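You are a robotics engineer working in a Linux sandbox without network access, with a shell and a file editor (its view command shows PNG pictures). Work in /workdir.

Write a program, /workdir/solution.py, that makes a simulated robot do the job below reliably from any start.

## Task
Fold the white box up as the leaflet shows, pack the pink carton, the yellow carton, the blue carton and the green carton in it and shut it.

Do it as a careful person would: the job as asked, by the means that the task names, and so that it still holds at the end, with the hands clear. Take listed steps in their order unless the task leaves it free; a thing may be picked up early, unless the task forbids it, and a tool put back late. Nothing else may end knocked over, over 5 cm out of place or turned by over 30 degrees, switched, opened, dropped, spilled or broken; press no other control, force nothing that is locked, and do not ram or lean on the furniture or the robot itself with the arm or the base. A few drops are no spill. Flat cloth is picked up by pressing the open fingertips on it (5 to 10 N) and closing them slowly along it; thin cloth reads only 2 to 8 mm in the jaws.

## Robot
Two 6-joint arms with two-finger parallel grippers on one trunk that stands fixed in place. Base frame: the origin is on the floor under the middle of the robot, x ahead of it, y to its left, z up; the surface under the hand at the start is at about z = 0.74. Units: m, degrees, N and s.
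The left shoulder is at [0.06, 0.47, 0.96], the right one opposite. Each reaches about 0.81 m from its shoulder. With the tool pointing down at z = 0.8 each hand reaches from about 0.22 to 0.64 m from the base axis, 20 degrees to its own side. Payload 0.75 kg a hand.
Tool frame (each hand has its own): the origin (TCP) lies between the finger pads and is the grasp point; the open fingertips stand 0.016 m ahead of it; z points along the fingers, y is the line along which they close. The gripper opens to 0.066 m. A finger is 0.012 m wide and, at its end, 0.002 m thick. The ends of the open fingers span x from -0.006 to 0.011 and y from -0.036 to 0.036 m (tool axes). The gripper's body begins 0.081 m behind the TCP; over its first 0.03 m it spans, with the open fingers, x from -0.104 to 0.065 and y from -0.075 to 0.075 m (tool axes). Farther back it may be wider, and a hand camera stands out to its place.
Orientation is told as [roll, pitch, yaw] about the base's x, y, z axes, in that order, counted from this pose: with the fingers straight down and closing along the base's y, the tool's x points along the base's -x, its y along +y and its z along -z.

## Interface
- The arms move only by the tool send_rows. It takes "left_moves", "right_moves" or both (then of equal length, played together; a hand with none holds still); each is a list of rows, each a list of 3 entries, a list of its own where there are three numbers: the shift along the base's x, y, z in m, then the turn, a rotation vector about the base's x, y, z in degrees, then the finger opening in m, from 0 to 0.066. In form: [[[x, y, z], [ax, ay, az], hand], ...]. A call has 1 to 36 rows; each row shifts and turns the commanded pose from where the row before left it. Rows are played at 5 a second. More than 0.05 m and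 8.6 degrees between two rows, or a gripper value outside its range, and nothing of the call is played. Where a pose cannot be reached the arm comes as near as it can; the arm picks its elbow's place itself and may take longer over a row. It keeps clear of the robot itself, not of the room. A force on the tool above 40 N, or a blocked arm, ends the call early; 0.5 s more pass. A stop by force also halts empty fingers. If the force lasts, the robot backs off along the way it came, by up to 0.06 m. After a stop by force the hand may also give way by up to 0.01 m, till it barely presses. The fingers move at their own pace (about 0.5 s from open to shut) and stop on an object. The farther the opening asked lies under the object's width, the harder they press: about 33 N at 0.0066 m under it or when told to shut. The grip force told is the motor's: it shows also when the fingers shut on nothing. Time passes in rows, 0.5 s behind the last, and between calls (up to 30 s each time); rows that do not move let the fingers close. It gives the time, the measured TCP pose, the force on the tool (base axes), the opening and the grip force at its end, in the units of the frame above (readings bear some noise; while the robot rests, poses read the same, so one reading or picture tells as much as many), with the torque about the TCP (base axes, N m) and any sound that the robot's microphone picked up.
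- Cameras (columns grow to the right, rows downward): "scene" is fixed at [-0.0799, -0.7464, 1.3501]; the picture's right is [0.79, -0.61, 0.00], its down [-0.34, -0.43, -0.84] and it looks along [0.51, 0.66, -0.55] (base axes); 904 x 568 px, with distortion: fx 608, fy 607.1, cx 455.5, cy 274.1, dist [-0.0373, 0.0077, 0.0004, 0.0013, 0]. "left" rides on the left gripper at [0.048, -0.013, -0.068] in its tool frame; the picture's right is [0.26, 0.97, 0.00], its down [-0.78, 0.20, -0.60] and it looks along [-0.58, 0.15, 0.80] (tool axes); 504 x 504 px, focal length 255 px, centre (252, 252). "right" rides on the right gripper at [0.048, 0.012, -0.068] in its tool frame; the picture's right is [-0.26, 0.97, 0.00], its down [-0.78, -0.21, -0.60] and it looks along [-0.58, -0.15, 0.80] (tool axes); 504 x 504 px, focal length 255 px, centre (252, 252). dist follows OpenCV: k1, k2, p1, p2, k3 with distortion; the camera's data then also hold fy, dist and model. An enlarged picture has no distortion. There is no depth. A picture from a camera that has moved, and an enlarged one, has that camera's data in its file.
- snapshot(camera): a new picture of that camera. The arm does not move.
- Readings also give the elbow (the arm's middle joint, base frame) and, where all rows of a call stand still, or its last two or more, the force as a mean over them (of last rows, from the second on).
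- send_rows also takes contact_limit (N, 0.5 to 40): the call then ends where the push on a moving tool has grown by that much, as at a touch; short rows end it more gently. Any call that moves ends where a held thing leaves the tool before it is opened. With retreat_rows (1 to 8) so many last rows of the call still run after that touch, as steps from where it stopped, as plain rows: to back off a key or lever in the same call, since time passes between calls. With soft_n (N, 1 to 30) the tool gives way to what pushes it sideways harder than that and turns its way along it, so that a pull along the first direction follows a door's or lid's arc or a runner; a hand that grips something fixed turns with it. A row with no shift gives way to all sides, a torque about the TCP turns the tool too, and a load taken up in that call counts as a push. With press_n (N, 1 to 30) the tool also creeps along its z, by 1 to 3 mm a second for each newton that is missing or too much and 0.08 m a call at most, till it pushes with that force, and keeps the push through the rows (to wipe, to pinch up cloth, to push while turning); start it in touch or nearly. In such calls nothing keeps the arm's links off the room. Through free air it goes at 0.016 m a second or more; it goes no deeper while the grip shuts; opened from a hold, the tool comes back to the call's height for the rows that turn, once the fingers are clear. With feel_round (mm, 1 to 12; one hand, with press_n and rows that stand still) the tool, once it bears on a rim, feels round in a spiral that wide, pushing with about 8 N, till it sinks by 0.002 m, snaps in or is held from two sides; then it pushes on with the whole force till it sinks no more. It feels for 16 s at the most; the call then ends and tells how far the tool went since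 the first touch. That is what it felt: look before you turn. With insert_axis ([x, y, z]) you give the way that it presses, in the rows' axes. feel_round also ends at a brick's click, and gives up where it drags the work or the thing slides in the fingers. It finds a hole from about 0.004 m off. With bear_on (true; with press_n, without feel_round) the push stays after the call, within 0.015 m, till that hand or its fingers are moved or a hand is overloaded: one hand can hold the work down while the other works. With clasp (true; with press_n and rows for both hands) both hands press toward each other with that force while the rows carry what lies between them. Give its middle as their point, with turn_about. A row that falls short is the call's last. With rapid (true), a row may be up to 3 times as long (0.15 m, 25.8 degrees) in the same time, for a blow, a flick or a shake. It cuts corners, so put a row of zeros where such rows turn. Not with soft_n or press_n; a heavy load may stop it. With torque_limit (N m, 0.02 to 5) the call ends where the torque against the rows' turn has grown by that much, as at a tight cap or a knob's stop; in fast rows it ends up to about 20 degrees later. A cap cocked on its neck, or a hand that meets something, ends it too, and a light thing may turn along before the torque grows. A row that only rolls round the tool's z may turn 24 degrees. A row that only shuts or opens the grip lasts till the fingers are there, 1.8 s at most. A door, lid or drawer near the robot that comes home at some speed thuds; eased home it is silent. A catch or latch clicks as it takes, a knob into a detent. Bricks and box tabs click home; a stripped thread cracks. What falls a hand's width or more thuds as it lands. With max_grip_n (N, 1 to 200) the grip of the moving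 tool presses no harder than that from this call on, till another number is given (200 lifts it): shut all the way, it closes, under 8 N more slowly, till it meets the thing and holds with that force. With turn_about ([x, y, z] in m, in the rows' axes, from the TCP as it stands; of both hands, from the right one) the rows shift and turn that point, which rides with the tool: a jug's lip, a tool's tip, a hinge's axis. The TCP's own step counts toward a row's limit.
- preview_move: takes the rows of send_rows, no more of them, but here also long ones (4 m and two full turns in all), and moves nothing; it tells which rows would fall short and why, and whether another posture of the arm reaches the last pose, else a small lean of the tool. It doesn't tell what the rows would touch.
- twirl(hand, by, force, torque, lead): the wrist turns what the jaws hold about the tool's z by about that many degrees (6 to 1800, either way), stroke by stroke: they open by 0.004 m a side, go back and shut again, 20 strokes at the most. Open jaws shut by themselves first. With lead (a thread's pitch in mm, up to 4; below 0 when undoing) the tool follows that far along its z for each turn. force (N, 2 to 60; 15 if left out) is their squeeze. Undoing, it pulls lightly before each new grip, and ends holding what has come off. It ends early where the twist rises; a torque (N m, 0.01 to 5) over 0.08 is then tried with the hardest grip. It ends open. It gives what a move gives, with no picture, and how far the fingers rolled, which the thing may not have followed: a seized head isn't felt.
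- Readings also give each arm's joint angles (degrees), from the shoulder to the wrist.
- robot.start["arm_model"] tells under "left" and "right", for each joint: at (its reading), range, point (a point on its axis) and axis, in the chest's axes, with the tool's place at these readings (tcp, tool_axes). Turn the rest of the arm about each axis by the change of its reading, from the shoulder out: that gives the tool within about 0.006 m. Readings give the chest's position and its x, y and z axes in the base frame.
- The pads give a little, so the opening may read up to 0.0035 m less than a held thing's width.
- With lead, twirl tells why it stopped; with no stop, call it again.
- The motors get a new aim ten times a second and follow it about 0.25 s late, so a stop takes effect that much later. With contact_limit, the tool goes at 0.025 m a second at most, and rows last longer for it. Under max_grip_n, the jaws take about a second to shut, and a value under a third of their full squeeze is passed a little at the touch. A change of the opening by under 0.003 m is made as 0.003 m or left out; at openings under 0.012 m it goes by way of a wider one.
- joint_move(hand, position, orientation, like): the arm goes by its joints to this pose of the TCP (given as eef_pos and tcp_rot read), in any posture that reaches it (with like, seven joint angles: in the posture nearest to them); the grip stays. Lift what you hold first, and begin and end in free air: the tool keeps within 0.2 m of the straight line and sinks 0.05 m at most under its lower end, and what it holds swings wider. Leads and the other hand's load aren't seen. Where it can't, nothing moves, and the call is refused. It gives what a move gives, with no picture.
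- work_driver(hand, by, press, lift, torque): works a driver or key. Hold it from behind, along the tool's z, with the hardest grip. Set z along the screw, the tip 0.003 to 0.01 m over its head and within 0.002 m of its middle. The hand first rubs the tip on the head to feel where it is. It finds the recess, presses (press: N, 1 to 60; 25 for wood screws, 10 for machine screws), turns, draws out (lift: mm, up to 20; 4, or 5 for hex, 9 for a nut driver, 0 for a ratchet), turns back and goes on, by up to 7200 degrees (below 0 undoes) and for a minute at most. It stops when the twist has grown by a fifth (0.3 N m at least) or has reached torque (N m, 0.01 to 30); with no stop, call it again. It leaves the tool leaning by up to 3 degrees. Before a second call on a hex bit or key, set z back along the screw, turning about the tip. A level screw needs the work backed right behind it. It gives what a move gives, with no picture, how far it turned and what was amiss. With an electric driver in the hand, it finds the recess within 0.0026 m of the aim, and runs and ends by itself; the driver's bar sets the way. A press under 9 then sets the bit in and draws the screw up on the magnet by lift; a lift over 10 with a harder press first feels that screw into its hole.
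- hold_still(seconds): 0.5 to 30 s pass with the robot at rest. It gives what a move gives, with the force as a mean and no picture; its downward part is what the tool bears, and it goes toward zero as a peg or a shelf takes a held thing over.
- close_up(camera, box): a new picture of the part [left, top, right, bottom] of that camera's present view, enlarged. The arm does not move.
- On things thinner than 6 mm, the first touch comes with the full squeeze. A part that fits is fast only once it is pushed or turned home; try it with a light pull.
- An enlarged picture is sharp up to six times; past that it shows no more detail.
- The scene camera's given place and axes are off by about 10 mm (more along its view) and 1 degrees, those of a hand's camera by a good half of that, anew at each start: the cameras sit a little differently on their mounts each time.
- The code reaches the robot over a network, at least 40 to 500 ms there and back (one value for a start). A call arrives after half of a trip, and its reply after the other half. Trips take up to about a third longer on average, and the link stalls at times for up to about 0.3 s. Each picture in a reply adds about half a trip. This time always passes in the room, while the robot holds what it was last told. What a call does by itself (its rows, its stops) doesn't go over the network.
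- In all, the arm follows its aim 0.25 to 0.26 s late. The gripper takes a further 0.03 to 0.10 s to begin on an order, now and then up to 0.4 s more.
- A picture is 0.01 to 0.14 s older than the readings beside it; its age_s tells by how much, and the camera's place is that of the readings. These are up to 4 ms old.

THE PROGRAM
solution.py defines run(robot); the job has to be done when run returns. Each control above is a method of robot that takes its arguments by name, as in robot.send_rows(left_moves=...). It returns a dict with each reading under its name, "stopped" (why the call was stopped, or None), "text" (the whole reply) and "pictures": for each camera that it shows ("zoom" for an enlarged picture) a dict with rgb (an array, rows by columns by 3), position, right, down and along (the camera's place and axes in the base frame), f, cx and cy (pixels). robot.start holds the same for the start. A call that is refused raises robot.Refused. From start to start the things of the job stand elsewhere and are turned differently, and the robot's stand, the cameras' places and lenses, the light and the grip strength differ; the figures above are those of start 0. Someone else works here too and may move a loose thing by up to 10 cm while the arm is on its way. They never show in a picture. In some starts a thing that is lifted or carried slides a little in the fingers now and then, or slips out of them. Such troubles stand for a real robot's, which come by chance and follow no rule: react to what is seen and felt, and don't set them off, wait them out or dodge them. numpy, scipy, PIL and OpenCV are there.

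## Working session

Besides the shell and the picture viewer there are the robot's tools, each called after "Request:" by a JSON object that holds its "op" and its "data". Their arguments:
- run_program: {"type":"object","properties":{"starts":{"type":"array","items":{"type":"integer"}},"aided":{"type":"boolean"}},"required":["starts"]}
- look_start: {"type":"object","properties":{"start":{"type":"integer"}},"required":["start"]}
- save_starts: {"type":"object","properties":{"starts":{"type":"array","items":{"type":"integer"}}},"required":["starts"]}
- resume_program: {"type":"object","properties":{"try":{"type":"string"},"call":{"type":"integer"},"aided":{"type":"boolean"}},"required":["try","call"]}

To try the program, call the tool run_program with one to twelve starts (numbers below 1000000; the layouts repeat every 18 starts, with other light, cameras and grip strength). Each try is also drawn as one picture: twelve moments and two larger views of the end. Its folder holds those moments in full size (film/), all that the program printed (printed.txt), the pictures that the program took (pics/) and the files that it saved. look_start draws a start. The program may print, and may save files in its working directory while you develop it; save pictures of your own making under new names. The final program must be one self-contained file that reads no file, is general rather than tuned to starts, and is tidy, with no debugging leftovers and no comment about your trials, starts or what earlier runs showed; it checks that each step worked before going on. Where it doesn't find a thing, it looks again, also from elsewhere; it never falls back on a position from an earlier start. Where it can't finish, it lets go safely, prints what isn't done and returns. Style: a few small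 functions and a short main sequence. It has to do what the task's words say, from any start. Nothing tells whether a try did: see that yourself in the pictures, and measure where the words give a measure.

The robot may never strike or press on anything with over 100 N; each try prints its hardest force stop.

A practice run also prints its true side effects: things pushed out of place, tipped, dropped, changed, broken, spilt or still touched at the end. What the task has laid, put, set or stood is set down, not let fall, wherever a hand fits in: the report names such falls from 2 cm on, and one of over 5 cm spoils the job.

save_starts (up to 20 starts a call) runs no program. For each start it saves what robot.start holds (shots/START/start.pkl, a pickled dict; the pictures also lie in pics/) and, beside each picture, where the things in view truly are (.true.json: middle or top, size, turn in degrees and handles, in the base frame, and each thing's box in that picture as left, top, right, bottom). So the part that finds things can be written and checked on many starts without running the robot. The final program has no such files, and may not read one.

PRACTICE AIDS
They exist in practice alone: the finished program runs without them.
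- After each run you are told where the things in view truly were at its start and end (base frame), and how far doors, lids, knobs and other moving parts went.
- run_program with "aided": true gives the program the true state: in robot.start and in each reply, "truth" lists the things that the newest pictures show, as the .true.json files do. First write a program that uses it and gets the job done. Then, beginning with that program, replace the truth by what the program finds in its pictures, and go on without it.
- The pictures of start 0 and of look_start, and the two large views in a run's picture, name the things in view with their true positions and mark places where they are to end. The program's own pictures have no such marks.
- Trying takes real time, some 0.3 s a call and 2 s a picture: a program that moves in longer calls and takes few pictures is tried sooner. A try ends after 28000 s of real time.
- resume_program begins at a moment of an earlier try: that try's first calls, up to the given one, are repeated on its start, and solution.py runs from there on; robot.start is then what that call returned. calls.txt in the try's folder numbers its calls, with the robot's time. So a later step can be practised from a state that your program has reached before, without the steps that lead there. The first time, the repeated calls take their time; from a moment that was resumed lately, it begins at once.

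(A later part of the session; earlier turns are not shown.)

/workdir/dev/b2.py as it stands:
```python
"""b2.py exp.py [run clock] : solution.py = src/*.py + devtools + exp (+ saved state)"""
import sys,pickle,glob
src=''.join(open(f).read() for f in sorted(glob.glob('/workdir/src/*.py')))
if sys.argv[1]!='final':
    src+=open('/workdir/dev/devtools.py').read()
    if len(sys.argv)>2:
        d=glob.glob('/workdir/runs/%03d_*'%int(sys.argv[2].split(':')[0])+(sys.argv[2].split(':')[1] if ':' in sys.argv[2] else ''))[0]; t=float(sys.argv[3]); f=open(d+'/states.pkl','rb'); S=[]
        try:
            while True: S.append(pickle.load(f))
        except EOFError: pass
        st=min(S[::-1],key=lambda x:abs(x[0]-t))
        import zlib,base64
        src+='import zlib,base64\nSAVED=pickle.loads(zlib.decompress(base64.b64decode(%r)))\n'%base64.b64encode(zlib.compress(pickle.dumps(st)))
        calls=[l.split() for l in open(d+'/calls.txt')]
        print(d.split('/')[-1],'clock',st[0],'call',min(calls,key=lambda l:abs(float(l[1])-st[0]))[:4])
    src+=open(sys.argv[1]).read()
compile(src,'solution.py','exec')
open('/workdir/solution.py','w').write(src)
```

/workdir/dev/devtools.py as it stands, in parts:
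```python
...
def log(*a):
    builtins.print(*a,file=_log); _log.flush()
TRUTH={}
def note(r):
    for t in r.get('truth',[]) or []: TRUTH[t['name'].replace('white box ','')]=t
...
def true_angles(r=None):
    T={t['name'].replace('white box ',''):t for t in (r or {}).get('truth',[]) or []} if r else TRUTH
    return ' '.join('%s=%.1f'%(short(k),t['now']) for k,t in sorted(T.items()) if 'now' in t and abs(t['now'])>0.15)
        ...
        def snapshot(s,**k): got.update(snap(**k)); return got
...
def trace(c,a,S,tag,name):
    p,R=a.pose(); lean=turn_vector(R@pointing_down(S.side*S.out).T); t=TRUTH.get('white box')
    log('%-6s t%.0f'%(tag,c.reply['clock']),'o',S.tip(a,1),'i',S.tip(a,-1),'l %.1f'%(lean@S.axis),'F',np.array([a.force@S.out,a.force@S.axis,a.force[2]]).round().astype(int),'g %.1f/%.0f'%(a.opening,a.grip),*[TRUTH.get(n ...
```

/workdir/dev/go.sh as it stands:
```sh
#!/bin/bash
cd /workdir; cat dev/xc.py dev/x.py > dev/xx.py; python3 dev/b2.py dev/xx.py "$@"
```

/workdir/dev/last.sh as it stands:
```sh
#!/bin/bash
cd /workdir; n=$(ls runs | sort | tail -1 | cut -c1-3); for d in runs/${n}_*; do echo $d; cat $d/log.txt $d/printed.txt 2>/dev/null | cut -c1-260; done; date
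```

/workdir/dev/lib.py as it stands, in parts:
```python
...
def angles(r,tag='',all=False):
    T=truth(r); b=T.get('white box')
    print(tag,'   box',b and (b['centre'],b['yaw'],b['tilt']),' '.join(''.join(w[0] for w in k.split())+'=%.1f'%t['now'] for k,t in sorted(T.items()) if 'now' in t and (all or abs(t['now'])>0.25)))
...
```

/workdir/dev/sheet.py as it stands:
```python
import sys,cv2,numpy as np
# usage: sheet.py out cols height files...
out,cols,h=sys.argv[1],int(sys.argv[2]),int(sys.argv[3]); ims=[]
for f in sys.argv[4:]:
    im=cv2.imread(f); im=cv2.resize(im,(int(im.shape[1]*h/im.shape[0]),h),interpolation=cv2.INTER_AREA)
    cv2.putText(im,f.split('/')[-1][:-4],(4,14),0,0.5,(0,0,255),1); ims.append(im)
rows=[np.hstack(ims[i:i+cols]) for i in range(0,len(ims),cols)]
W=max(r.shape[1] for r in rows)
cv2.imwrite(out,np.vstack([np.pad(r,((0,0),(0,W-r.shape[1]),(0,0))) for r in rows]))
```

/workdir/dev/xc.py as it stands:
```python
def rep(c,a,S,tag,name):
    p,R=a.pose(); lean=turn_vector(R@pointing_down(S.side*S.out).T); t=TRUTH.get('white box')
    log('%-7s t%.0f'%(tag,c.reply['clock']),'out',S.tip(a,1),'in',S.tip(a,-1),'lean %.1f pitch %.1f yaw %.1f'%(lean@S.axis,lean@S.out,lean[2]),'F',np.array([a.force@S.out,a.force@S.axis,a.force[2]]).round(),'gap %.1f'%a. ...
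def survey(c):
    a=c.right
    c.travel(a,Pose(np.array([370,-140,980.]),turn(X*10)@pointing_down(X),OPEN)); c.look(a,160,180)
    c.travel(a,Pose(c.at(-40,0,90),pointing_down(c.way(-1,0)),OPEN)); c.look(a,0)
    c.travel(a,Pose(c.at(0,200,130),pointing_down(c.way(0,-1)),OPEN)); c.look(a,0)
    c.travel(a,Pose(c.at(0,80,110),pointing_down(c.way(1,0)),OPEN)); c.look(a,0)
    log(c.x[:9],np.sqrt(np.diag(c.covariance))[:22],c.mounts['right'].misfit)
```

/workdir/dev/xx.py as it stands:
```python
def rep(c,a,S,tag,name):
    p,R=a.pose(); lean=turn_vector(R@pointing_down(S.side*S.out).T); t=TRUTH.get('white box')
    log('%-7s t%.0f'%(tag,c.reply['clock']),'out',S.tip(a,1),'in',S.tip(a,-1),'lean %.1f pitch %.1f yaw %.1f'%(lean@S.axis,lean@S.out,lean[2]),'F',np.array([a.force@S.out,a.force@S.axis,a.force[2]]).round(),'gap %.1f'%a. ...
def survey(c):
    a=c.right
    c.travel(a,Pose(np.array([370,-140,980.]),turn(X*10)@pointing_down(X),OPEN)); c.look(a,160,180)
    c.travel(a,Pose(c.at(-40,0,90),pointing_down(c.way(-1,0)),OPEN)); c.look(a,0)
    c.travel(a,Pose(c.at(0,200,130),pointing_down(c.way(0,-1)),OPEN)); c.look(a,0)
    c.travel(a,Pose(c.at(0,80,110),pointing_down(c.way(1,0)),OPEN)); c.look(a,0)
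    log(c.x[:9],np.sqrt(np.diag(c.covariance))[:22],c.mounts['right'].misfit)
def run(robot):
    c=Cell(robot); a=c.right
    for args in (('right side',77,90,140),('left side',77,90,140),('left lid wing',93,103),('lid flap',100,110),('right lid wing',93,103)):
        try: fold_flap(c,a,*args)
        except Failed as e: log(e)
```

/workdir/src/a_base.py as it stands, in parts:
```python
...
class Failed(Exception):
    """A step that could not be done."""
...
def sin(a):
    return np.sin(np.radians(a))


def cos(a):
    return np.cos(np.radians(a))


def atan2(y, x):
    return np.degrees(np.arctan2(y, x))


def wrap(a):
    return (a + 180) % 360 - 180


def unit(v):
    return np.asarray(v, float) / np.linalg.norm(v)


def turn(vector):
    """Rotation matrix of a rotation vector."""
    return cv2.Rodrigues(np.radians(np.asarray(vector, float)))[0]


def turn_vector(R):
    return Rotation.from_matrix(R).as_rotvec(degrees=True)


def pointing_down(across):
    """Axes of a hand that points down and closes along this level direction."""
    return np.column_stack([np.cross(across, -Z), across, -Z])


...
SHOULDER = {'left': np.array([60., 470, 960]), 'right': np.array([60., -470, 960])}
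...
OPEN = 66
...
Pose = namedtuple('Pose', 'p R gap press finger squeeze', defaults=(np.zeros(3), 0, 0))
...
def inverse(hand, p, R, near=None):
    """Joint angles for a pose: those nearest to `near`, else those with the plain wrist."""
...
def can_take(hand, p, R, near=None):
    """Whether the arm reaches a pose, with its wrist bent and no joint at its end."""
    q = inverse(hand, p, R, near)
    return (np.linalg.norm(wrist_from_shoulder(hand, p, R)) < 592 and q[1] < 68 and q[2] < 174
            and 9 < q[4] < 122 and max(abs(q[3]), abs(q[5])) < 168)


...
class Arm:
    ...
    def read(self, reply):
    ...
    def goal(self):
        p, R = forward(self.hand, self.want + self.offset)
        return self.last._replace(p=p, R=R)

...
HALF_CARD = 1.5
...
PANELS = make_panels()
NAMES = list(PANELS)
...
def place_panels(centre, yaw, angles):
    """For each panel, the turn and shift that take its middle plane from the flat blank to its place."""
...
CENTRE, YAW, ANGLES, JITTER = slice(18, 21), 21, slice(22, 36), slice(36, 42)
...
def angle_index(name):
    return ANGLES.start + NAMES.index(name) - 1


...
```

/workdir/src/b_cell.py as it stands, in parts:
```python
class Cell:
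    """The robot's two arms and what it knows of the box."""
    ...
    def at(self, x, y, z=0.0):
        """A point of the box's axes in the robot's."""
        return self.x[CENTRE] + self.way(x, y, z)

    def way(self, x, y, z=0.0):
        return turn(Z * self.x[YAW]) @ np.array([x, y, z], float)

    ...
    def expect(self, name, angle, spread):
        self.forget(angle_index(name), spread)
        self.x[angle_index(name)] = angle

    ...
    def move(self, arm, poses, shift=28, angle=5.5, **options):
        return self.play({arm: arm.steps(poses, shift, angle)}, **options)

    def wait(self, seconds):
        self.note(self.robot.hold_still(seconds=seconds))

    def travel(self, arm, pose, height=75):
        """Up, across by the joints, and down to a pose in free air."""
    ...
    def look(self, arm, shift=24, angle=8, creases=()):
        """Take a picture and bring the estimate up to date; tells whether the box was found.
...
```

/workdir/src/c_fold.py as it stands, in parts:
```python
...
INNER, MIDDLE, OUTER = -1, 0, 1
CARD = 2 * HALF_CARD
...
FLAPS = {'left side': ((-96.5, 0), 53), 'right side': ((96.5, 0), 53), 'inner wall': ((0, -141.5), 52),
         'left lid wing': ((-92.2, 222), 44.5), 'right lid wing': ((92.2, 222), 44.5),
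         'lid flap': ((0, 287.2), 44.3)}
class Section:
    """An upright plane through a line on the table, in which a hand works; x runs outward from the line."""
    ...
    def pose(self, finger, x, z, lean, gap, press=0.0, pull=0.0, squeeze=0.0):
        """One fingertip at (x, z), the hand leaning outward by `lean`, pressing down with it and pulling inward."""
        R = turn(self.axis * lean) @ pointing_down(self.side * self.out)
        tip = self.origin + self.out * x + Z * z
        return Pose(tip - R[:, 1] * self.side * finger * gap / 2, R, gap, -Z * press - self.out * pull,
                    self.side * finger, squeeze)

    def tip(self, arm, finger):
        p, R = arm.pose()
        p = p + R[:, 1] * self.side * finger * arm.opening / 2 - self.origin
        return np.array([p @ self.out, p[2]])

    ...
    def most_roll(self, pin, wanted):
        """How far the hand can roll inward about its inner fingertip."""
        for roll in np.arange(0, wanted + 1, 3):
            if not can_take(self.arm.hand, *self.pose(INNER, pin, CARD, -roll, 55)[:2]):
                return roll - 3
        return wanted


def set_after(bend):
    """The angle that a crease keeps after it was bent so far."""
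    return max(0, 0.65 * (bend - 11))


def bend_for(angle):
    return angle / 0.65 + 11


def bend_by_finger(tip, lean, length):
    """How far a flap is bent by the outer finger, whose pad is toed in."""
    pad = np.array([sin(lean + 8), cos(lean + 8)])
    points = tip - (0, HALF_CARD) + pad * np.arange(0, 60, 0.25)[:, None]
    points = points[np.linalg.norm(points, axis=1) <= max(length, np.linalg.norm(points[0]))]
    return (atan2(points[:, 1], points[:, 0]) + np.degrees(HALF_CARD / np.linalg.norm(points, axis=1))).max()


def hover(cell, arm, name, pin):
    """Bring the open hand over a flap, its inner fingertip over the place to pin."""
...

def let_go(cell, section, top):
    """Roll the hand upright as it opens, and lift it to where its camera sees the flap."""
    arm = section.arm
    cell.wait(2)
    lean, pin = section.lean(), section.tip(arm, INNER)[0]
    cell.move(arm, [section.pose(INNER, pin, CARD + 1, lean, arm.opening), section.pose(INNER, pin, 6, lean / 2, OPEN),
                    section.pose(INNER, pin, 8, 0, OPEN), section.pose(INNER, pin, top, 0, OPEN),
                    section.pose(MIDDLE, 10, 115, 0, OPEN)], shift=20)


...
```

```bash
cd /workdir && python3 - <<'EOF'
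s=open('src/b_cell.py').read()
s+='''
    def inspect(self, arm, point, shift=20, angle=6, creases=()):
        """Look at this point of the box from above, and if the box isn't found, from higher up and more widely."""
        R = pointing_down(unit(arm.goal().R[:, 1] * [1, 1, 0]))
        for height in (165, 230):
            p = self.at(*point, height) + R[:, 0] * 35
            for _ in range(30):
                if not can_take(arm.hand, p, R):
                    p = p + unit((SHOULDER[arm.hand] + X * 300 - p) * [1, 1, 0]) * 10
            self.travel(arm, Pose(p, R, OPEN))
            if self.look(arm, shift, angle, creases):
                return
            shift, angle = 120, 30
        raise Failed('the box is lost from sight')
'''
open('src/b_cell.py','w').write(s)
s=open('src/c_fold.py').read()
a=s.index('def let_go(')
s=s[:a]+'''def firmer(arm, press):
    """The press to ask for next, so that the force reads a safe way under the robot's limit."""
    return np.clip(press + 0.6 * (26 - arm.force[2]), 20, 48)


def let_go(cell, section, name, press, low, high):
    """Roll the hand upright and open it while it still pins the card; then lift it and look at the flap."""
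    arm, (point, length) = section.arm, FLAPS[name]
    cell.wait(2)
    lean, pin, gap = section.lean(), section.tip(arm, INNER)[0], arm.opening
    count = int(max((OPEN - gap) / 4, abs(lean) / 5)) + 1
    cell.move(arm, [section.pose(INNER, pin, CARD, lean * (1 - k), gap + (OPEN - gap) * k, press * 0.6)
                    for k in np.arange(count + 1) / count], max_grip_n=200)
    cell.move(arm, [section.pose(INNER, pin, z, 0, OPEN) for z in (8, length + 15)], shift=20)
    cell.inspect(arm, np.array(point) - 45 * np.array(PANELS[name].outward), creases=[(name, max(low, 0), high)])


def peel(cell, arm, name, roll=36):
    """Pin the card with the inner fingertip, pinch the flap's cut edge with the outer, and roll the hand."""
    pin = FLAPS[name][1] * cos(cell.angle(name)) + 3 - OPEN
    side = hover(cell, arm, name, pin).side
    cell.look(arm, shift=0)
    section = Section(cell, arm, FLAPS[name][0], PANELS[name].outward, side)
    cell.move(arm, [section.pose(INNER, pin, 8, 2.8, OPEN)], shift=12)
    cell.move(arm, [section.pose(INNER, pin, CARD, 2.8, OPEN, press, 2) for press in (2, 28)])
    trace(cell, arm, section, 'press', cell.name)
    press = firmer(arm, 28)
    cell.move(arm, [section.pose(INNER, pin, CARD, lean, 63, press, 2, 18) for lean in (2.8, 2.8, 2.4, 2)], max_grip_n=10)
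    trace(cell, arm, section, 'close', cell.name)
    gap, bend, roll = arm.opening, 0, section.most_roll(pin, roll)
    for lean in np.array([-1, -2, -3]) * roll / 3:
        press = firmer(arm, press)
        cell.move(arm, [section.pose(INNER, pin, CARD, lean, gap - 1, press, 0, 16)], angle=2, max_grip_n=9)
        trace(cell, arm, section, 'roll%.0f' % press, cell.name)
        if arm.grip < 2 or arm.opening < gap - 10:
            break
        gap, (x, z) = arm.opening, section.tip(arm, OUTER)
        bend = atan2(z, x)
    let_go(cell, section, name, press, set_after(bend) - 8, set_after(bend) + 15)


def sweep(cell, arm, name, bend):
    """Pin the card with the inner fingertip, and push the flap over with the outer, up to this bend."""
    length, angle = FLAPS[name][1], cell.angle(name)
    pin = max(max(length * cos(angle), 0) + HALF_CARD * sin(angle) + 4.5 - OPEN, -52)
    section, press = hover(cell, arm, name, pin), 30
    cell.move(arm, [section.pose(INNER, pin, 8, 2, OPEN)], shift=12)
    cell.move(arm, [section.pose(INNER, pin, CARD, 2, OPEN, force) for force in (2, press)])
    pin, before = section.tip(arm, INNER)[0], OPEN + 6
    roll = section.most_roll(pin, 36 if pin > -40 else 27)
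    narrowest = max(0, (HALF_CARD * (1 + cos(bend)) - pin * sin(bend)) / sin(bend - roll))
    for lean in np.minimum(np.arange(12) * 9, roll):
        gap, before = max(arm.opening - min(before - arm.opening, 8), narrowest), arm.opening
        press = firmer(arm, press)
        cell.move(arm, [section.pose(INNER, pin, CARD, -lean, gap, press, 0, min(6, gap - narrowest + 1))], angle=3,
                  max_grip_n=9)
        reached = bend_by_finger(section.tip(arm, OUTER) + (pin - section.tip(arm, INNER)[0], 0), -lean, length)
        if lean in (18, roll): trace(cell, arm, section, 'sw%.0f/%.0f' % (reached, press), cell.name)
        if reached > bend - 2 or (lean == roll and arm.opening > before - 1.5):
            break
    let_go(cell, section, name, press, angle - 6, max(angle, set_after(reached)) + 12)
    return reached


def fold_flap(cell, arm, name, low, high, limit=176):
    """Fold a flap till it stays between these angles."""
    bend = bend_for((low + high) / 2)
    for _ in range(10):
        if cell.angle(name) < 14:
            peel(cell, arm, name)
            continue
        reached = sweep(cell, arm, name, min(bend, limit))
        if cell.angle(name) >= low:
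            return
        if reached > bend - 6:
            bend = reached + ((low + high) / 2 - cell.angle(name)) / 0.65
    raise Failed(f'the {name} does not stay folded')


def drag(cell, arm, centre, yaw, hold=(0, 0)):
    """Slide the blank to another place under the open fingertips."""
    start, spin = cell.at(*hold, CARD), wrap(yaw - cell.x[YAW])
    end = np.array([*centre, start[2]]) + turn(Z * spin) @ cell.way(*hold)
    R = Section(cell, arm, hold, (1, 0)).pose(MIDDLE, 0, 0, 0, OPEN).R
    cell.travel(arm, Pose(start + Z * 12, R, OPEN))
    cell.move(arm, [Pose(start, R, OPEN, -Z * press) for press in (2, 18)])
    cell.move(arm, [Pose(end, turn(Z * spin) @ R, OPEN, -Z * 18 + unit(end - start) * 4)], shift=8, angle=2.5)
    cell.move(arm, [Pose(end + Z * z, turn(Z * spin) @ R, OPEN) for z in (2, 20)])
    cell.x[CENTRE][:2], cell.x[YAW] = centre, yaw
    cell.inspect(arm, (0, 20), 32, 10)
'''
open('src/c_fold.py','w').write(s)
EOF
cat > dev/x.py <<'EOF'
def run(robot):
    c=Cell(robot); a=c.right; l=c.left
    c.travel(a,Pose(np.array([330,-380,900.]),pointing_down(X),OPEN))
    for p,w,tilt in (((0,-230,170),(1,0),0),((0,-170,90),(0,1),0),((-30,-200,110),(-1,0),25),((20,-190,110),(1,0),25)):
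        R=turn(c.way(1,0)*tilt)@pointing_down(c.way(*w)); p=c.at(*p)
        log('left',p,can_take('left',p,R),inverse('left',p,R))
        if can_take('left',p,R): c.travel(l,Pose(p,R,OPEN)); c.look(l,0 if 'left' in c.mounts else 30)
    log(c.x[9:18],np.sqrt(np.diag(c.covariance))[9:18],c.mounts['left'].misfit)
    c.travel(l,Pose(np.array([330,230,920.]),pointing_down(Y),OPEN))
    fold_flap(c,a,'right side',77,90,140)
    drag(c,a,(335,-165),180)
    fold_flap(c,a,'left side',77,90,140)
EOF
dev/go.sh 24 21
```

```text
024_start15 clock 21.3 call ['8', '21.3', 's', 'send_rows']
```

Request:
{"op": "resume_program", "data": {"try": "024_start15", "call": 8, "aided": true}}

```text
start 15: the program ran to its end; ended at 294 s after 155 calls; force stops 0; side effects: none; picture: runs/033_start15/film.png
truly, at the start (base frame, m): white box middle [0.394, -0.181, 0.741], turned -177.0 degrees; pink carton middle [0.581, 0.222, 0.76], turned 115.0 degrees; white box inside top [0.394, -0.183, 0.743], turned -177.0 degrees; yellow carton middle [0.499, 0.244, 0.76], turned 105.0 degrees; blue carton middle [0.454, 0.173, 0.76], turned 108.0 degrees; green carton middle [0.372, 0.195, 0.76], turned 118.0 degrees; order board middle [0.486, 0.212, 0.744], turned 111.0 degrees; white box inner wall middle [0.385, -0.014, 0.741], turned to -0.0 degrees (shut 90.0, open 0.0); white box right front ear middle [0.266, -0.08, 0.741], turned to -0.0 degrees (shut 90.0, open 0.0); white box wall top middle [0.387, -0.043, 0.741], turned to -0.0 degrees (shut 90.0, open 0.0); white box front wall middle [0.388, -0.073, 0.741], turned to -0.0 degrees (shut 90.0, open 0.0); white box right side middle [0.271, -0.187, 0.741], turned to 0.0 degrees (shut 90.0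, open 0.0); white box right back ear middle [0.277, -0.294, 0.741], turned to 0.0 degrees (shut 90.0, open 0.0); white box left front ear middle [0.511, -0.067, 0.741], turned to -0.0 degrees (shut 90.0, open 0.0); white box back wall middle [0.399, -0.289, 0.741], turned to -0.0 degrees (shut 90.0, open 0.0); white box left side middle [0.517, -0.175, 0.741], turned to 0.0 degrees (shut 90.0, open 0.0)
truly, at the end (base frame, m): white box middle [0.306, -0.174, 0.742], turned -176.0 degrees; pink carton middle [0.581, 0.222, 0.76], turned 115.0 degrees; white box inside top [0.306, -0.176, 0.743], turned -176.0 degrees; yellow carton middle [0.499, 0.244, 0.76], turned 105.0 degrees; blue carton middle [0.454, 0.173, 0.76], turned 108.0 degrees; green carton middle [0.372, 0.195, 0.76], turned 118.0 degrees; white box left side middle [0.406, -0.168, 0.768], turned to 80.5 degrees (shut 90.0, open 0.0); white box left back ear middle [0.414, -0.275, 0.768], turned to -1.1 degrees (shut 90.0, open 0.0); white box back wall middle [0.313, -0.282, 0.741], turned to -0.0 degrees (shut 90.0, open 0.0); white box left front ear middle [0.399, -0.06, 0.768], turned to -1.0 degrees (shut 90.0, open 0.0); white box right side middle [0.203, -0.181, 0.767], turned to 76.1 degrees (shut 90.0, open 0.0); white box front wall middle [0.298, -0.066, 0.742], turned to 0.0 degrees (shut 90.0, open 0.0); white box right back ear middle [0.21, -0.289, 0.767], turned to -1.1 degrees (shut 90.0, open 0.0); order board middle [0.486, 0.212, 0.744], turned 111.0 degrees; white box wall top middle [0.296, -0.037, 0.742], turned to -0.0 degrees (shut 90.0, open 0.0); white box lid middle [0.32, -0.385, 0.741], turned to 0.0 degrees (shut 90.0, open 0.0)
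truly, parts that move: white box inner wall turns from 90 (shut) to 0 (open) degrees: -0 at the start, -0 to -0 on the way, -0 at the end; white box right front ear turns from 90 (shut) to 0 (open) degrees: -0 at the start, -3 to -0 on the way, -1 at the end; white box wall top turns from 90 (shut) to 0 (open) degrees: -0 at the start, -0 to -0 on the way, -0 at the end; white box front wall turns from 90 (shut) to 0 (open) degrees: -0 at the start, -0 to 0.1 on the way, 0 at the end; white box right side turns from 90 (shut) to 0 (open) degrees: 0 at the start, 0 to 136 on the way, 76.1 at the end; white box right back ear turns from 90 (shut) to 0 (open) degrees: 0 at the start, -3 to 0 on the way, -1.1 at the end; white box left front ear turns from 90 (shut) to 0 (open) degrees: -0 at the start, -3.2 to -0 on the way, -1 at the end; white box back wall turns from 90 (shut) to 0 (open) degrees: -0 at the start, -0 to -0 on the way, -0 at the end
```

```bash
cd /workdir && dev/last.sh | cut -c1-130
```

```text
runs/033_start15
left [380.3  49.9 909.7] True [ -52.5   36.8   60.6    0.    82.6 -145.5]
look1 l t34 ok 82/82 [ 389.5 -182.3  739.7  182.2] err [-4.5 -1.3] -1 |  | true 
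left [382.8 -12.4 829.7] True [-56.5  55.3  41.6   0.   83.2 121.2]
look2 l t45 ok 102/105 [ 391.7 -185.7  739.8  182.2] err [-2.3 -4.7] -1 |  | true 
left [413.9  15.3 849.8] True [-46.3  37.4  75.  -21.3  50.3  52.7]
look3 l t50 ok 265/265 [ 391.1 -184.   740.4  183. ] err [-2.9 -3. ] -0 |  | true 
left [361.2   4.7 850.4] True [ -51.4   31.7   85.8  -20.9   43.6 -131.5]
look4 l t58 ok 146/161 [ 390.6 -183.3  740.5  182.6] err [-3.4 -2.3] -0 |  | true 
[ 0.2 -0.1 -0.  -1.1  0.4 -0.6  0.4  0.  -0. ] [0.4 0.3 0.4 0.2 0.2 0.7 0.1 0.1 0.6] 1.10878075538551
look5 r t72 ok 107/107 [ 393.7 -181.3  740.3  182.8] err [-0.3 -0.3] -0 |  | true 
press  t74 o [53.9  0.8] i [-11.9   4.2] l 3.0 F [ 0  0 24] g 65.9/0 0.0
close  t76 o [53.1  1.4] i [-10.5   3.6] l 2.0 F [ 5  5 19] g 63.6/8 0.5
roll34 t78 o [50.8 16.7] i [-10.6   3.8] l -11.9 F [ 5  5 22] g 62.8/8 17.6
roll36 t80 o [45.1 29.3] i [-10.8   4.4] l -24.0 F [ 5  4 24] g 61.2/8 32.2
roll38 t83 o [39.3 36.7] i [-3.6  4.8] l -36.7 F [ 7  3 20] g 53.4/7 42.4
look6 r t92 ok 210/211 [ 394.6 -181.2  740.2  182.9] err [-0.4 -1.2] -0 | rs=19 | true rs=17.0
sw40/33 t101 o [43.8 22.3] i [-10.9   4. ] l -18.5 F [ 5  3 23] g 57.7/9 40.7
sw67/37 t104 o [34.6 35.3] i [-6.3  4.7] l -36.8 F [ 7  4 23] g 51.1/7 59.2
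sw67/39 t105 o [34.2 35.3] i [-6.2  4.7] l -37.1 F [ 9  4 26] g 50.7/7 59.4
look7 r t114 ok 170/186 [ 397.  -180.8  740.2  182.7] err [ 1.  -0.8] -0 | rs=25 | true rs=31.0
sw68/37 t122 o [26.7 16.4] i [-11.2   4.1] l -18.0 F [ 0  2 19] g 39.8/4 72.0
sw116/44 t124 o [-0.9 11.2] i [-10.1   4.6] l -35.8 F [ 0  1 21] g 11.3/0 118.6
sw124/47 t126 o [-1.4  9.8] i [-8.6  4.5] l -36.7 F [ 7  4 28] g 9.0/0 119.8
sw121/46 t127 o [-1.  10.1] i [-8.5  4.5] l -36.8 F [ 6  3 24] g 9.4/0 119.3
look8 r t136 ok 174/175 [ 400.3 -179.7  740.1  182.3] err [ 0.3 -0.7] 0 | rs=67 | true rs=67.5
sw118/42 t146 o [-4.1 15. ] i [-37.1   4.2] l -18.1 F [ 1  0 18] g 34.7/6 116.0
look9 r t155 ok 180/182 [ 401.3 -180.7  740.1  182.3] err [-0.7 -0.7] 0 | rs=78 | true rbe=-1.1 rfe=-1.1 rs=77.0
look10 r t165 ok 174/174 [ 348.2 -164.8  740.2  185. ] err [-0.8  0.2] -0 | rs=78 | true rbe=-1.1 rfe=-1.1 rs=76.6
look11 r t168 ok 95/95 [ 349.7 -164.2  739.4  184.9] err [0.7 0.8] -0 | rs=77 | true rs=76.6
press  t170 o [54.8  0.2] i [-10.6   3.3] l 2.7 F [-3 -2 21] g 65.5/0 0.0
close  t171 o [52.2  1.5] i [-9.4  3.3] l 1.7 F [ 7  4 11] g 61.6/8 1.0
roll40 t174 o [48.4 16.4] i [-10.4   3.8] l -12.1 F [ 6  4 14] g 60.1/8 17.2
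roll47 t176 o [43.1 28.1] i [-10.7   4. ] l -24.2 F [ 5  3 19] g 58.9/8 31.3
roll48 t178 o [35.3 37.1] i [-9.   4.4] l -36.4 F [ 7  4 16] g 55.0/6 43.4
look12 r t186 ok 142/144 [ 340.9 -167.7  739.5  184.4] err [0.9 0.3] 0 | ls=20 rs=77 | true ls=17.0 rbe=-1.1 rfe=-1.1 rs=76.5
sw38/45 t196 o [44.2 21.6] i [-9.5  3.8] l -18.4 F [ 3  2 21] g 56.6/8 38.7
sw67/48 t199 o [33.  33.7] i [-6.2  4.5] l -36.6 F [ 5  3 14] g 48.8/6 55.4
sw69/48 t200 o [32.9 33.3] i [-5.4  4.3] l -37.2 F [ 8  4 18] g 48.0/8 54.6
look13 r t208 ok 187/190 [ 335.  -169.   739.5  183.8] err [1. 1.] -0 | ls=25 rs=77 | true ls=27.4 rbe=-1.1 rs=76.4
sw51/48 t217 o [37.5 20.6] i [-13.2   3.9] l -18.3 F [ 5  2 18] g 53.4/8 51.4
sw83/48 t221 o [23.4 29.4] i [-9.6  4.5] l -36.9 F [ 8  3 19] g 41.3/7 70.0
sw84/48 t222 o [23.  29.2] i [-9.7  4.5] l -37.0 F [ 7  3 18] g 41.0/8 70.2
look14 r t230 ok 111/144 [ 323.  -171.8  739.5  183.7] err [-1.   0.2] 1 | ls=26 rs=77 | true ls=37.9 rbe=-1.1 rfe=-1.1 rs=76.3
sw76/44 t239 o [21.2 14.5] i [-11.4   3.8] l -18.0 F [-1  1 22] g 34.3/1 79.8
sw128/47 t241 o [-3.1  9.2] i [-10.4   3.8] l -36.7 F [-3  0 29] g 9.0/4 127.5
   STOP t242 stopped in row 1 (right hand): the held thing left the tool; the commanded pose is now the measured one []
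sw137/45 t242 o [-2.   8.8] i [-7.9  4.3] l -37.3 F [-1 -1  6] g 7.4/0 120.2
sw152/48 t244 o [-3.7  7. ] i [-7.8  4.1] l -35.7 F [ 5  4 19] g 5.1/0 119.4
look15 r t254 ok 115/125 [ 316.6 -172.6  739.5  183.4] err [0.6 0.4] 0 | ls=65 rs=77 | true ls=65.7 rbe=-1.1 rfe=-1.0 rs=76.2
sw117/46 t262 o [-4.3 13.7] i [-34.7   4. ] l -17.8 F [ 6  3 14] g 32.0/4 115.3
sw137/48 t265 o [-15.8  17.8] i [-35.3   4.2] l -35.0 F [ 5  3 13] g 23.8/2 135.0
look16 r t274 ok 112/121 [ 314.5 -172.6  739.5  183.4] err [0.5 0.4] 0 | ls=77 rs=77 | true lbe=-1.3 lfe=-1.3 ls=77.5 rbe=-1.1 rfe
sw138/48 t283 o [-14.4  15.2] i [-50.1   3.8] l -17.8 F [ 5  3 15] g 37.4/7 135.1
sw138/48 t285 o [-19.8  19.6] i [-50.5   4.3] l -26.6 F [ 4  3 18] g 34.3/3 135.9
sw138/48 t286 o [-19.9  19.6] i [-50.6   4.3] l -26.6 F [ 6  5 19] g 34.3/2 135.9
look17 r t294 ok 95/118 [ 305.1 -174.1  739.6  183.8] err [-0.9 -0.1] -0 | ls=78 rs=77 | true lbe=-1.1 lfe=-1.0 ls=80.5 rbe=-1.1 r
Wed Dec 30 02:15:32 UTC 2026
```

```bash
cd /workdir && cat > src/d_walls.py <<'EOF'


# ---------------------------------------------------------------- the ears

def ear_grip(cell, name, angle, side, rise=0.0):
    """Place and axes of a hand that holds an ear from above when it is bent by this angle."""
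    x, k = cell.x.copy(), NAMES.index(name)
    x[angle_index(name)] = angle
    Rs, shifts = place_panels(x[CENTRE], x[YAW], x[ANGLES])
    sx, sy = np.sign(PANELS[name].crease)
    across, down = Rs[k][:, 2] * side, Rs[k][:, 0] * -sx
    return (Rs[k] @ (sx * (130 + rise), sy * 112.5, 0) + shifts[k],
            np.column_stack([np.cross(across, down), across, down]))


def fold_ear(cell, arm, name, bend):
    """Take an ear by its top edge and swing it about its crease."""
    start = cell.angle(name)
    side = min((1, -1), key=lambda k: abs(inverse(arm.hand, *ear_grip(cell, name, 65, k))[5]))

    def hold(angle, gap, rise=0.0, squeeze=0.0):
        return Pose(*ear_grip(cell, name, angle, side, rise), gap, squeeze=squeeze)

    cell.travel(arm, hold(start, 24, 40))
    cell.move(arm, [hold(start, 24)], shift=12)
    cell.move(arm, [hold(start, 0)], max_grip_n=10)
    cell.move(arm, [hold(angle, 0) for angle in np.linspace(start, bend, 20)], angle=7)
    etrace(cell, arm, name, hold(bend, 0))
    cell.wait(2)
    cell.move(arm, [hold(angle, 0) for angle in np.linspace(bend, set_after(bend), 9)], angle=7)
    cell.move(arm, [hold(set_after(bend), 16), hold(set_after(bend), 16), hold(set_after(bend), 16, 40)],
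              max_grip_n=200)
    cell.expect(name, set_after(bend), 5)
    cell.inspect(arm, np.array(PANELS[name].crease) * 0.4, creases=[(name, start, 110)])
EOF
cat >> dev/devtools.py <<'EOF'
def etrace(c,a,name,pose):
    p,R=a.pose(); r=c.robot.snapshot(camera='scene'); note(r)
    log(name,'t%.0f'%c.reply['clock'],'err',p-pose.p,turn_vector(R@pose.R.T),'F',a.force,'g %.1f/%.0f'%(a.opening,a.grip),true_angles(r),TRUTH['white box']['centre'],TRUTH['white box']['yaw'])
EOF
cat > dev/x.py <<'EOF'
def run(robot):
    c=Cell(robot); a=c.right; l=c.left
    drag(c,a,(362,-165),180)
    fold_ear(c,a,'left back ear',135)
    fold_ear(c,a,'right front ear',135)
EOF
dev/go.sh 33 294
```

```text
033_start15 clock 293.9 call ['162', '293.9', 's', 'send_rows']
```

Request:
{"op": "resume_program", "data": {"try": "033_start15", "call": 162, "aided": true}}

```text
start 15: the program ran to its end; ended at 353 s after 29 calls; force stops 0; side effects: none; picture: runs/034_start15/film.png
truly, at the start (base frame, m): white box middle [0.394, -0.181, 0.741], turned -177.0 degrees; pink carton middle [0.581, 0.222, 0.76], turned 115.0 degrees; white box inside top [0.394, -0.183, 0.743], turned -177.0 degrees; yellow carton middle [0.499, 0.244, 0.76], turned 105.0 degrees; blue carton middle [0.454, 0.173, 0.76], turned 108.0 degrees; green carton middle [0.372, 0.195, 0.76], turned 118.0 degrees; order board middle [0.486, 0.212, 0.744], turned 111.0 degrees; white box inner wall middle [0.385, -0.014, 0.741], turned to -0.0 degrees (shut 90.0, open 0.0); white box right front ear middle [0.266, -0.08, 0.741], turned to -0.0 degrees (shut 90.0, open 0.0); white box wall top middle [0.387, -0.043, 0.741], turned to -0.0 degrees (shut 90.0, open 0.0); white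 box front wall middle [0.388, -0.073, 0.741], turned to -0.0 degrees (shut 90.0, open 0.0); white box right side middle [0.271, -0.187, 0.741], turned to 0.0 degrees (shut 90.0, open 0.0); white box right back ear middle [0.277, -0.294, 0.741], turned to 0.0 degrees (shut 90.0, open 0.0); white box left front ear middle [0.511, -0.067, 0.741], turned to -0.0 degrees (shut 90.0, open 0.0); white box back wall middle [0.399, -0.289, 0.741], turned to -0.0 degrees (shut 90.0, open 0.0); white box left side middle [0.517, -0.175, 0.741], turned to 0.0 degrees (shut 90.0, open 0.0)
truly, at the end (base frame, m): white box middle [0.358, -0.163, 0.742], turned 167.0 degrees; pink carton middle [0.581, 0.222, 0.76], turned 115.0 degrees; white box inside top [0.358, -0.164, 0.743], turned 167.0 degrees; yellow carton middle [0.499, 0.244, 0.76], turned 105.0 degrees; blue carton middle [0.454, 0.173, 0.76], turned 108.0 degrees; green carton middle [0.372, 0.195, 0.76], turned 118.0 degrees; white box right front ear middle [0.305, -0.06, 0.774], turned to 71.2 degrees (shut 90.0, open 0.0); white box right side middle [0.258, -0.139, 0.767], turned to 76.3 degrees (shut 90.0, open 0.0); white box front wall middle [0.384, -0.057, 0.742], turned to 0.6 degrees (shut 90.0, open 0.0); white box right back ear middle [0.233, -0.243, 0.767], turned to -1.0 degrees (shut 90.0, open 0.0); white box wall top middle [0.391, -0.028, 0.742], turned to 0.0 degrees (shut 90.0, open 0.0); white box inner wall middle [0.398, 0.0, 0.742], turned to -0.0 degrees (shut 90.0, open 0.0); white box left side middle [0.457, -0.186, 0.768], turned to 78.7 degrees (shut 90.0, open 0.0); white box back wall middle [0.333, -0.268, 0.742], turned to -0.0 degrees (shut 90.0, open 0.0); white box left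 back ear middle [0.41, -0.264, 0.773], turned to 72.8 degrees (shut 90.0, open 0.0); white box left front ear middle [0.483, -0.082, 0.767], turned to -1.0 degrees (shut 90.0, open 0.0)
truly, parts that move: white box inner wall turns from 90 (shut) to 0 (open) degrees: -0 at the start, -0 to -0 on the way, -0 at the end; white box right front ear turns from 90 (shut) to 0 (open) degrees: -0 at the start, -3 to 126.6 on the way, 71.2 at the end; white box wall top turns from 90 (shut) to 0 (open) degrees: -0 at the start, -0 to -0 on the way, 0 at the end; white box front wall turns from 90 (shut) to 0 (open) degrees: -0 at the start, -0 to 1.1 on the way, 0.6 at the end; white box right side turns from 90 (shut) to 0 (open) degrees: 0 at the start, 0 to 136 on the way, 76.3 at the end; white box right back ear turns from 90 (shut) to 0 (open) degrees: 0 at the start, -3 to 0 on the way, -1 at the end; white box left front ear turns from 90 (shut) to 0 (open) degrees: -0 at the start, -1 to -0 on the way, -1 at the end; white box back wall turns from 90 (shut) to 0 (open) degrees: -0 at the start, -1.4 to 0.4 on the way, -0 at the end
```

```bash
cd /workdir && dev/last.sh | cut -c1-230; d=runs/034_start15; python3 dev/sheet.py pics/s.png 3 504 $d/look0*.jpg
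```

```text
runs/034_start15
look1 r t304 ok 152/156 [ 362.7 -158.   739.6  179.8] err [-0.3  1. ] -0 | ls=79 rs=77 | true lbe=-1.0 lfe=-1.0 ls=80.1 rbe=-1.1 rfe=-1.0 rs=76.0
left back ear t319 err [2.2 1.9 2.6] [-1.2  0.2  0.6] F [-2.2 -2.4 -0.2] g 2.3/12 bw=-1.4 fw=1.1 lbe=130.0 lfe=-1.0 ls=79.8 l=-0.4 rbe=-1.1 rs=76.0 [0.369, -0.147, 0.743] 176.0
look2 r t327 ok 118/118 [ 368.8 -148.6  739.5  174.8] err [1.8 0.4] -0 | ls=79 lbe=73 rs=77 | true fw=0.8 lbe=73.0 ls=78.7 rbe=-1.1 rfe=-1.0 rs=76.0
right front ear t344 err [ 1.6 -2.5 -0.1] [-1.5  0.5 -0.2] F [ 1.2  3.7 -2.3] g 2.3/11 fw=0.8 lbe=72.8 lfe=-1.0 ls=78.7 rbe=-1.1 rfe=126.6 rs=76.8 [0.358, -0.165, 0.742] 167.0
look3 r t353 ok 187/199 [ 359.  -162.   739.5  166.6] err [1. 1.] -0 | ls=79 lbe=73 rs=77 rfe=73 | true fw=0.6 lbe=72.8 lfe=-1.0 ls=78.7 rbe=-1.0 rfe=71.2 rs=76.3
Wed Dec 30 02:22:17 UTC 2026
```

View /workdir/pics/s.png

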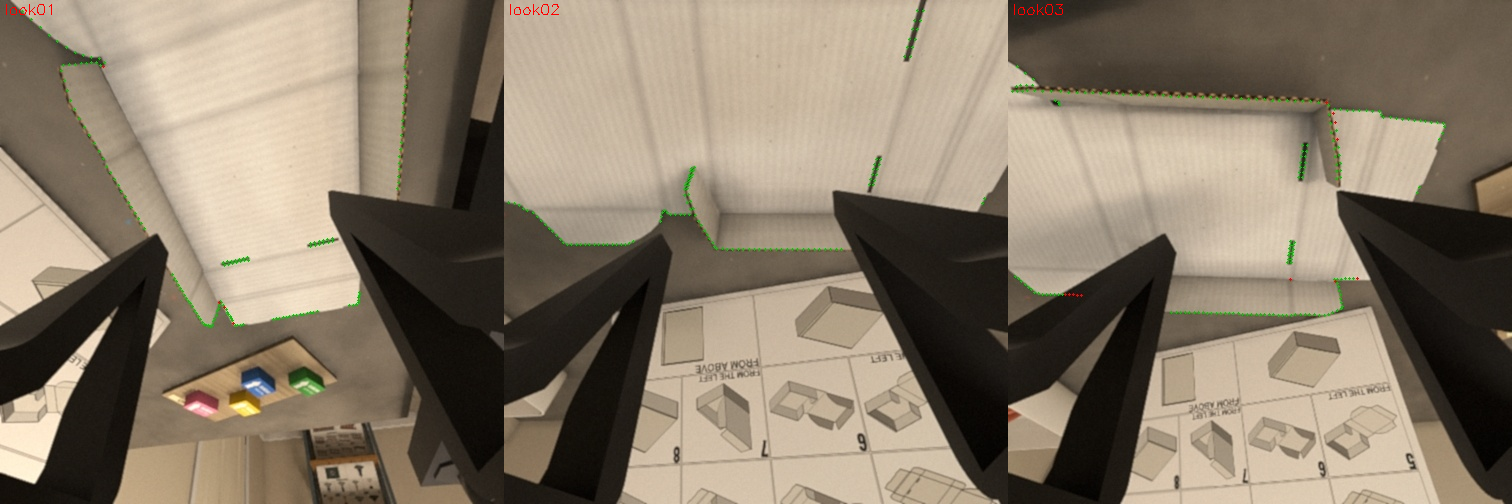

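```bash
cd /workdir
cat >> dev/devtools.py <<'EOF'
def peek(c,a,S,tag,box=None):
    r=c.robot.close_up(camera='scene',box=box) if box else c.robot.snapshot(camera='scene'); note(r); t=TRUTH['white box']
    p,R=a.pose(); lean=turn_vector(R@pointing_down(S.side*S.out).T)
    log('%-6s t%.0f'%(tag,c.reply['clock']),'o',S.tip(a,1),'i',S.tip(a,-1),'l %.0f'%(lean@S.axis),'F',np.array([a.force@S.out,a.force@S.axis,a.force[2]]).round().astype(int),'g %.0f/%.0f'%(a.opening,a.grip),true_angles(r),(np.array(t['centre'])*1e3).round().astype(int),t['yaw'])
EOF
cat > dev/x.py <<'EOF'
def run(robot):
    c=Cell(robot); a=c.right; l=c.left
    fold_ear(c,a,'left front ear',140)
    fold_ear(c,a,'right back ear',140)
    drag(c,a,(305,-140),180)
    peel(c,a,'inner wall',27)
    c.inspect(a,(0,-100),0,0,[('wall top',0,15)])
EOF
dev/go.sh 34 353
```

```text
034_start15 clock 353.0 call ['190', '353.0', 's', 'send_rows']
```

Request:
{"op": "resume_program", "data": {"try": "034_start15", "call": 190, "aided": true}}

```text
start 15: the program ran to its end; ended at 449 s after 44 calls; force stops 0; side effects: none; picture: runs/035_start15/film.png
truly, at the start (base frame, m): white box middle [0.394, -0.181, 0.741], turned -177.0 degrees; pink carton middle [0.581, 0.222, 0.76], turned 115.0 degrees; white box inside top [0.394, -0.183, 0.743], turned -177.0 degrees; yellow carton middle [0.499, 0.244, 0.76], turned 105.0 degrees; blue carton middle [0.454, 0.173, 0.76], turned 108.0 degrees; green carton middle [0.372, 0.195, 0.76], turned 118.0 degrees; order board middle [0.486, 0.212, 0.744], turned 111.0 degrees; white box inner wall middle [0.385, -0.014, 0.741], turned to -0.0 degrees (shut 90.0, open 0.0); white box right front ear middle [0.266, -0.08, 0.741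], turned to -0.0 degrees (shut 90.0, open 0.0); white box wall top middle [0.387, -0.043, 0.741], turned to -0.0 degrees (shut 90.0, open 0.0); white box front wall middle [0.388, -0.073, 0.741], turned to -0.0 degrees (shut 90.0, open 0.0); white box right side middle [0.271, -0.187, 0.741], turned to 0.0 degrees (shut 90.0, open 0.0); white box right back ear middle [0.277, -0.294, 0.741], turned to 0.0 degrees (shut 90.0, open 0.0); white box left front ear middle [0.511, -0.067, 0.741], turned to -0.0 degrees (shut 90.0, open 0.0); white box back wall middle [0.399, -0.289, 0.741], turned to -0.0 degrees (shut 90.0, open 0.0); white box left side middle [0.517, -0.175, 0.741], turned to 0.0 degrees (shut 90.0, open 0.0)
truly, at the end (base frame, m): white box middle [0.312, -0.145, 0.742], turned -180.0 degrees; pink carton middle [0.581, 0.222, 0.76], turned 115.0 degrees; white box inside top [0.312, -0.147, 0.743], turned -180.0 degrees; yellow carton middle [0.499, 0.244, 0.76], turned 105.0 degrees; blue carton middle [0.454, 0.173, 0.76], turned 108.0 degrees; green carton middle [0.372, 0.195, 0.76], turned 118.0 degrees; white box right front ear middle [0.236, -0.058, 0.774], turned to 70.9 degrees (shut 90.0, open 0.0); white box front wall middle [0.312, -0.037, 0.742], turned to -0.0 degrees (shut 90.0, open 0.0); white box left front ear middle [0.386, -0.06, 0.773], turned to 77.7 degrees (shut 90.0, open 0.0); white box wall top middle [0.311, -0.007, 0.742], turned to 4.6 degrees (shut 90.0, open 0.0); white box inner wall middle [0.311, 0.022, 0.744], turned to -1.1 degrees (shut 90.0, open 0.0); white box right side middle [0.209, -0.146, 0.767], turned to 75.7 degrees (shut 90.0, open 0.0); white box left side middle [0.414, -0.145, 0.768], turned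 to 78.5 degrees (shut 90.0, open 0.0); white box right back ear middle [0.237, -0.231, 0.774], turned to 75.2 degrees (shut 90.0, open 0.0); order board middle [0.486, 0.212, 0.744], turned 111.0 degrees; white box left back ear middle [0.387, -0.232, 0.773], turned to 72.6 degrees (shut 90.0, open 0.0)
truly, parts that move: white box inner wall turns from 90 (shut) to 0 (open) degrees: -0 at the start, -1.1 to 14.9 on the way, -1.1 at the end; white box right front ear turns from 90 (shut) to 0 (open) degrees: -0 at the start, -0 to 71 on the way, 70.9 at the end; white box wall top turns from 90 (shut) to 0 (open) degrees: -0 at the start, -0 to 19.1 on the way, 4.6 at the end; white box front wall turns from 90 (shut) to 0 (open) degrees: -0 at the start, -0 to 1.1 on the way, -0 at the end; white box right side turns from 90 (shut) to 0 (open) degrees: 0 at the start, 0 to 76.9 on the way, 75.7 at the end; white box right back ear turns from 90 (shut) to 0 (open) degrees: 0 at the start, -1.1 to 133.2 on the way, 75.2 at the end; white box left front ear turns from 90 (shut) to 0 (open) degrees: -0 at the start, -1 to 138.2 on the way, 77.7 at the end; white box back wall turns from 90 (shut) to 0 (open) degrees: -0 at the start, -1.4 to 0.7 on the way, 0 at the end
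```

```bash
cd /workdir && cat >> src/d_walls.py <<'EOF'


# ---------------------------------------------------------------- the front wall

def on_inner_wall(front, roll, reach):
    """Where, in the section through the front crease, a fingertip touches the inner wall this far from its fold."""
    ways = np.array([[cos(a), sin(a)] for a in (front, front + roll / 2, front + roll, front + roll - 90)])
    return np.array([0, HALF_CARD]) + np.array([53.5, 6.5, reach, HALF_CARD]) @ ways


def pin_base(cell, arm):
    """Press on the floor of the box with a hand that leans back over the lid."""
    R = turn(cell.way(-25, 0)) @ pointing_down(cell.way(-1, 0))
    cell.travel(arm, Pose(cell.at(0, 25, 15), R, 40), height=95)
    cell.move(arm, [Pose(cell.at(0, 25, CARD + 2), R, 40, -Z * press) for press in (2, 28)])
EOF
cat > dev/x.py <<'EOF'
def run(robot):
    c=Cell(robot); a=c.right; l=c.left; B=[250,150,700,430]
    pin_base(c,a); log(a.q,a.pose()[1][:,0],a.force)
    S=Section(c,l,(0,-81.5),(0,-1))
    c.travel(l,S.pose(OUTER,135,60,33,OPEN)); c.look(l,12,3); log(l.q)
    S=Section(c,l,(0,-81.5),(0,-1),S.side)
    c.move(l,[S.pose(OUTER,124,8,33,50)],shift=15)
    c.move(l,[S.pose(OUTER,124,0,33,50,4)]); peek(c,l,S,'down',B)
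    c.move(l,[S.pose(OUTER,102,0,33,50,3,3)],shift=5); peek(c,l,S,'under',B)
    for fr in ((10,20,30,40),(50,60,70,80)):
        c.move(l,[S.pose(OUTER,*on_inner_wall(f,.75*f,40-f/10),33,50-f/4) for f in fr],shift=8); peek(c,l,S,'lift',B)
    c.wait(1)
    c.move(l,[S.pose(OUTER,*on_inner_wall(f,.75*f,32),33,30+(80-f)/2) for f in (70,60,50,40)]+[S.pose(OUTER,130,45,33,OPEN),S.pose(OUTER,170,45,33,OPEN),S.pose(INNER,110,70,33,OPEN)],shift=12); peek(c,l,S,'off',B)
    c.move(l,[S.pose(INNER,*on_inner_wall(f,r,32),33,OPEN) for f,r in ((45,25),(60,40),(75,55),(88,70))],shift=8); peek(c,l,S,'p2',B)
    for r,lean in ((100,20),(135,10),(160,3)):
        x,z=on_inner_wall(90,r,32)
        c.move(l,[S.pose(INNER,x,z,lean,min(OPEN,(3-x)/cos(lean)+(135-r)*.4*(r<135)))],shift=6,angle=3); peek(c,l,S,'r%d'%r,B)
    c.move(l,[S.pose(MIDDLE,-4,20,0,10),S.pose(MIDDLE,-4,20,0,0)],max_grip_n=200); peek(c,l,S,'sq',B); log(c.reply['text'])
    c.wait(1)
    c.move(l,[S.pose(MIDDLE,-4,20,0,30),S.pose(MIDDLE,-4,20,0,30)]); peek(c,l,S,'open',B)
EOF
dev/go.sh 35 449; grep -v '^look' runs/035_start15/log.txt | cut -c1-200
```

```text
035_start15 clock 448.4 call ['233', '448.4', 's', 'send_rows']
   STOP t358 None ['row 16 (row 16: joint 2 at its end (1 is at the shoulder); short by 0.008 m and 3.0 degrees)']
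left front ear t372 err [-0.5 -0.4  5.9] [0.5 1.2 0.3] F [ 5.6  3.7 -0.5] g 2.3/11 bw=0.2 fw=0.5 lbe=72.8 lfe=138.2 ls=79.2 rs=76.3 [0.36, -0.165, 0.742] 168.0
right back ear t402 err [-0.1  1.9  2.8] [ 0.6 -1.3 -0. ] F [-1.3 -1.9  0.9] g 2.3/11 fw=0.6 lbe=72.8 lfe=77.9 ls=78.5 rbe=133.1 rfe=71.0 rs=76.9 [0.352, -0.148, 0.742] 176.0
press  t431 o [55.1  1.1] i [-10.8   3.6] l 2.2 F [ 2 -1 21] g 65.9/1 -0.0
close  t433 o [51.1  2.4] i [-10.9   3.9] l 1.3 F [ 6 -3 11] g 62.0/8 0.6
roll40 t435 o [48.6 13.8] i [-11.8   3.8] l -9.4 F [ 6 -2 13] g 61.2/8 6.8
roll48 t437 o [44.1 23.2] i [-13.7   4.2] l -18.2 F [ 8 -4 14] g 60.8/8 11.9
roll48 t439 o [38.8 31.4] i [-14.8   4.2] l -27.0 F [ 6 -4 18] g 60.1/8 14.9
```

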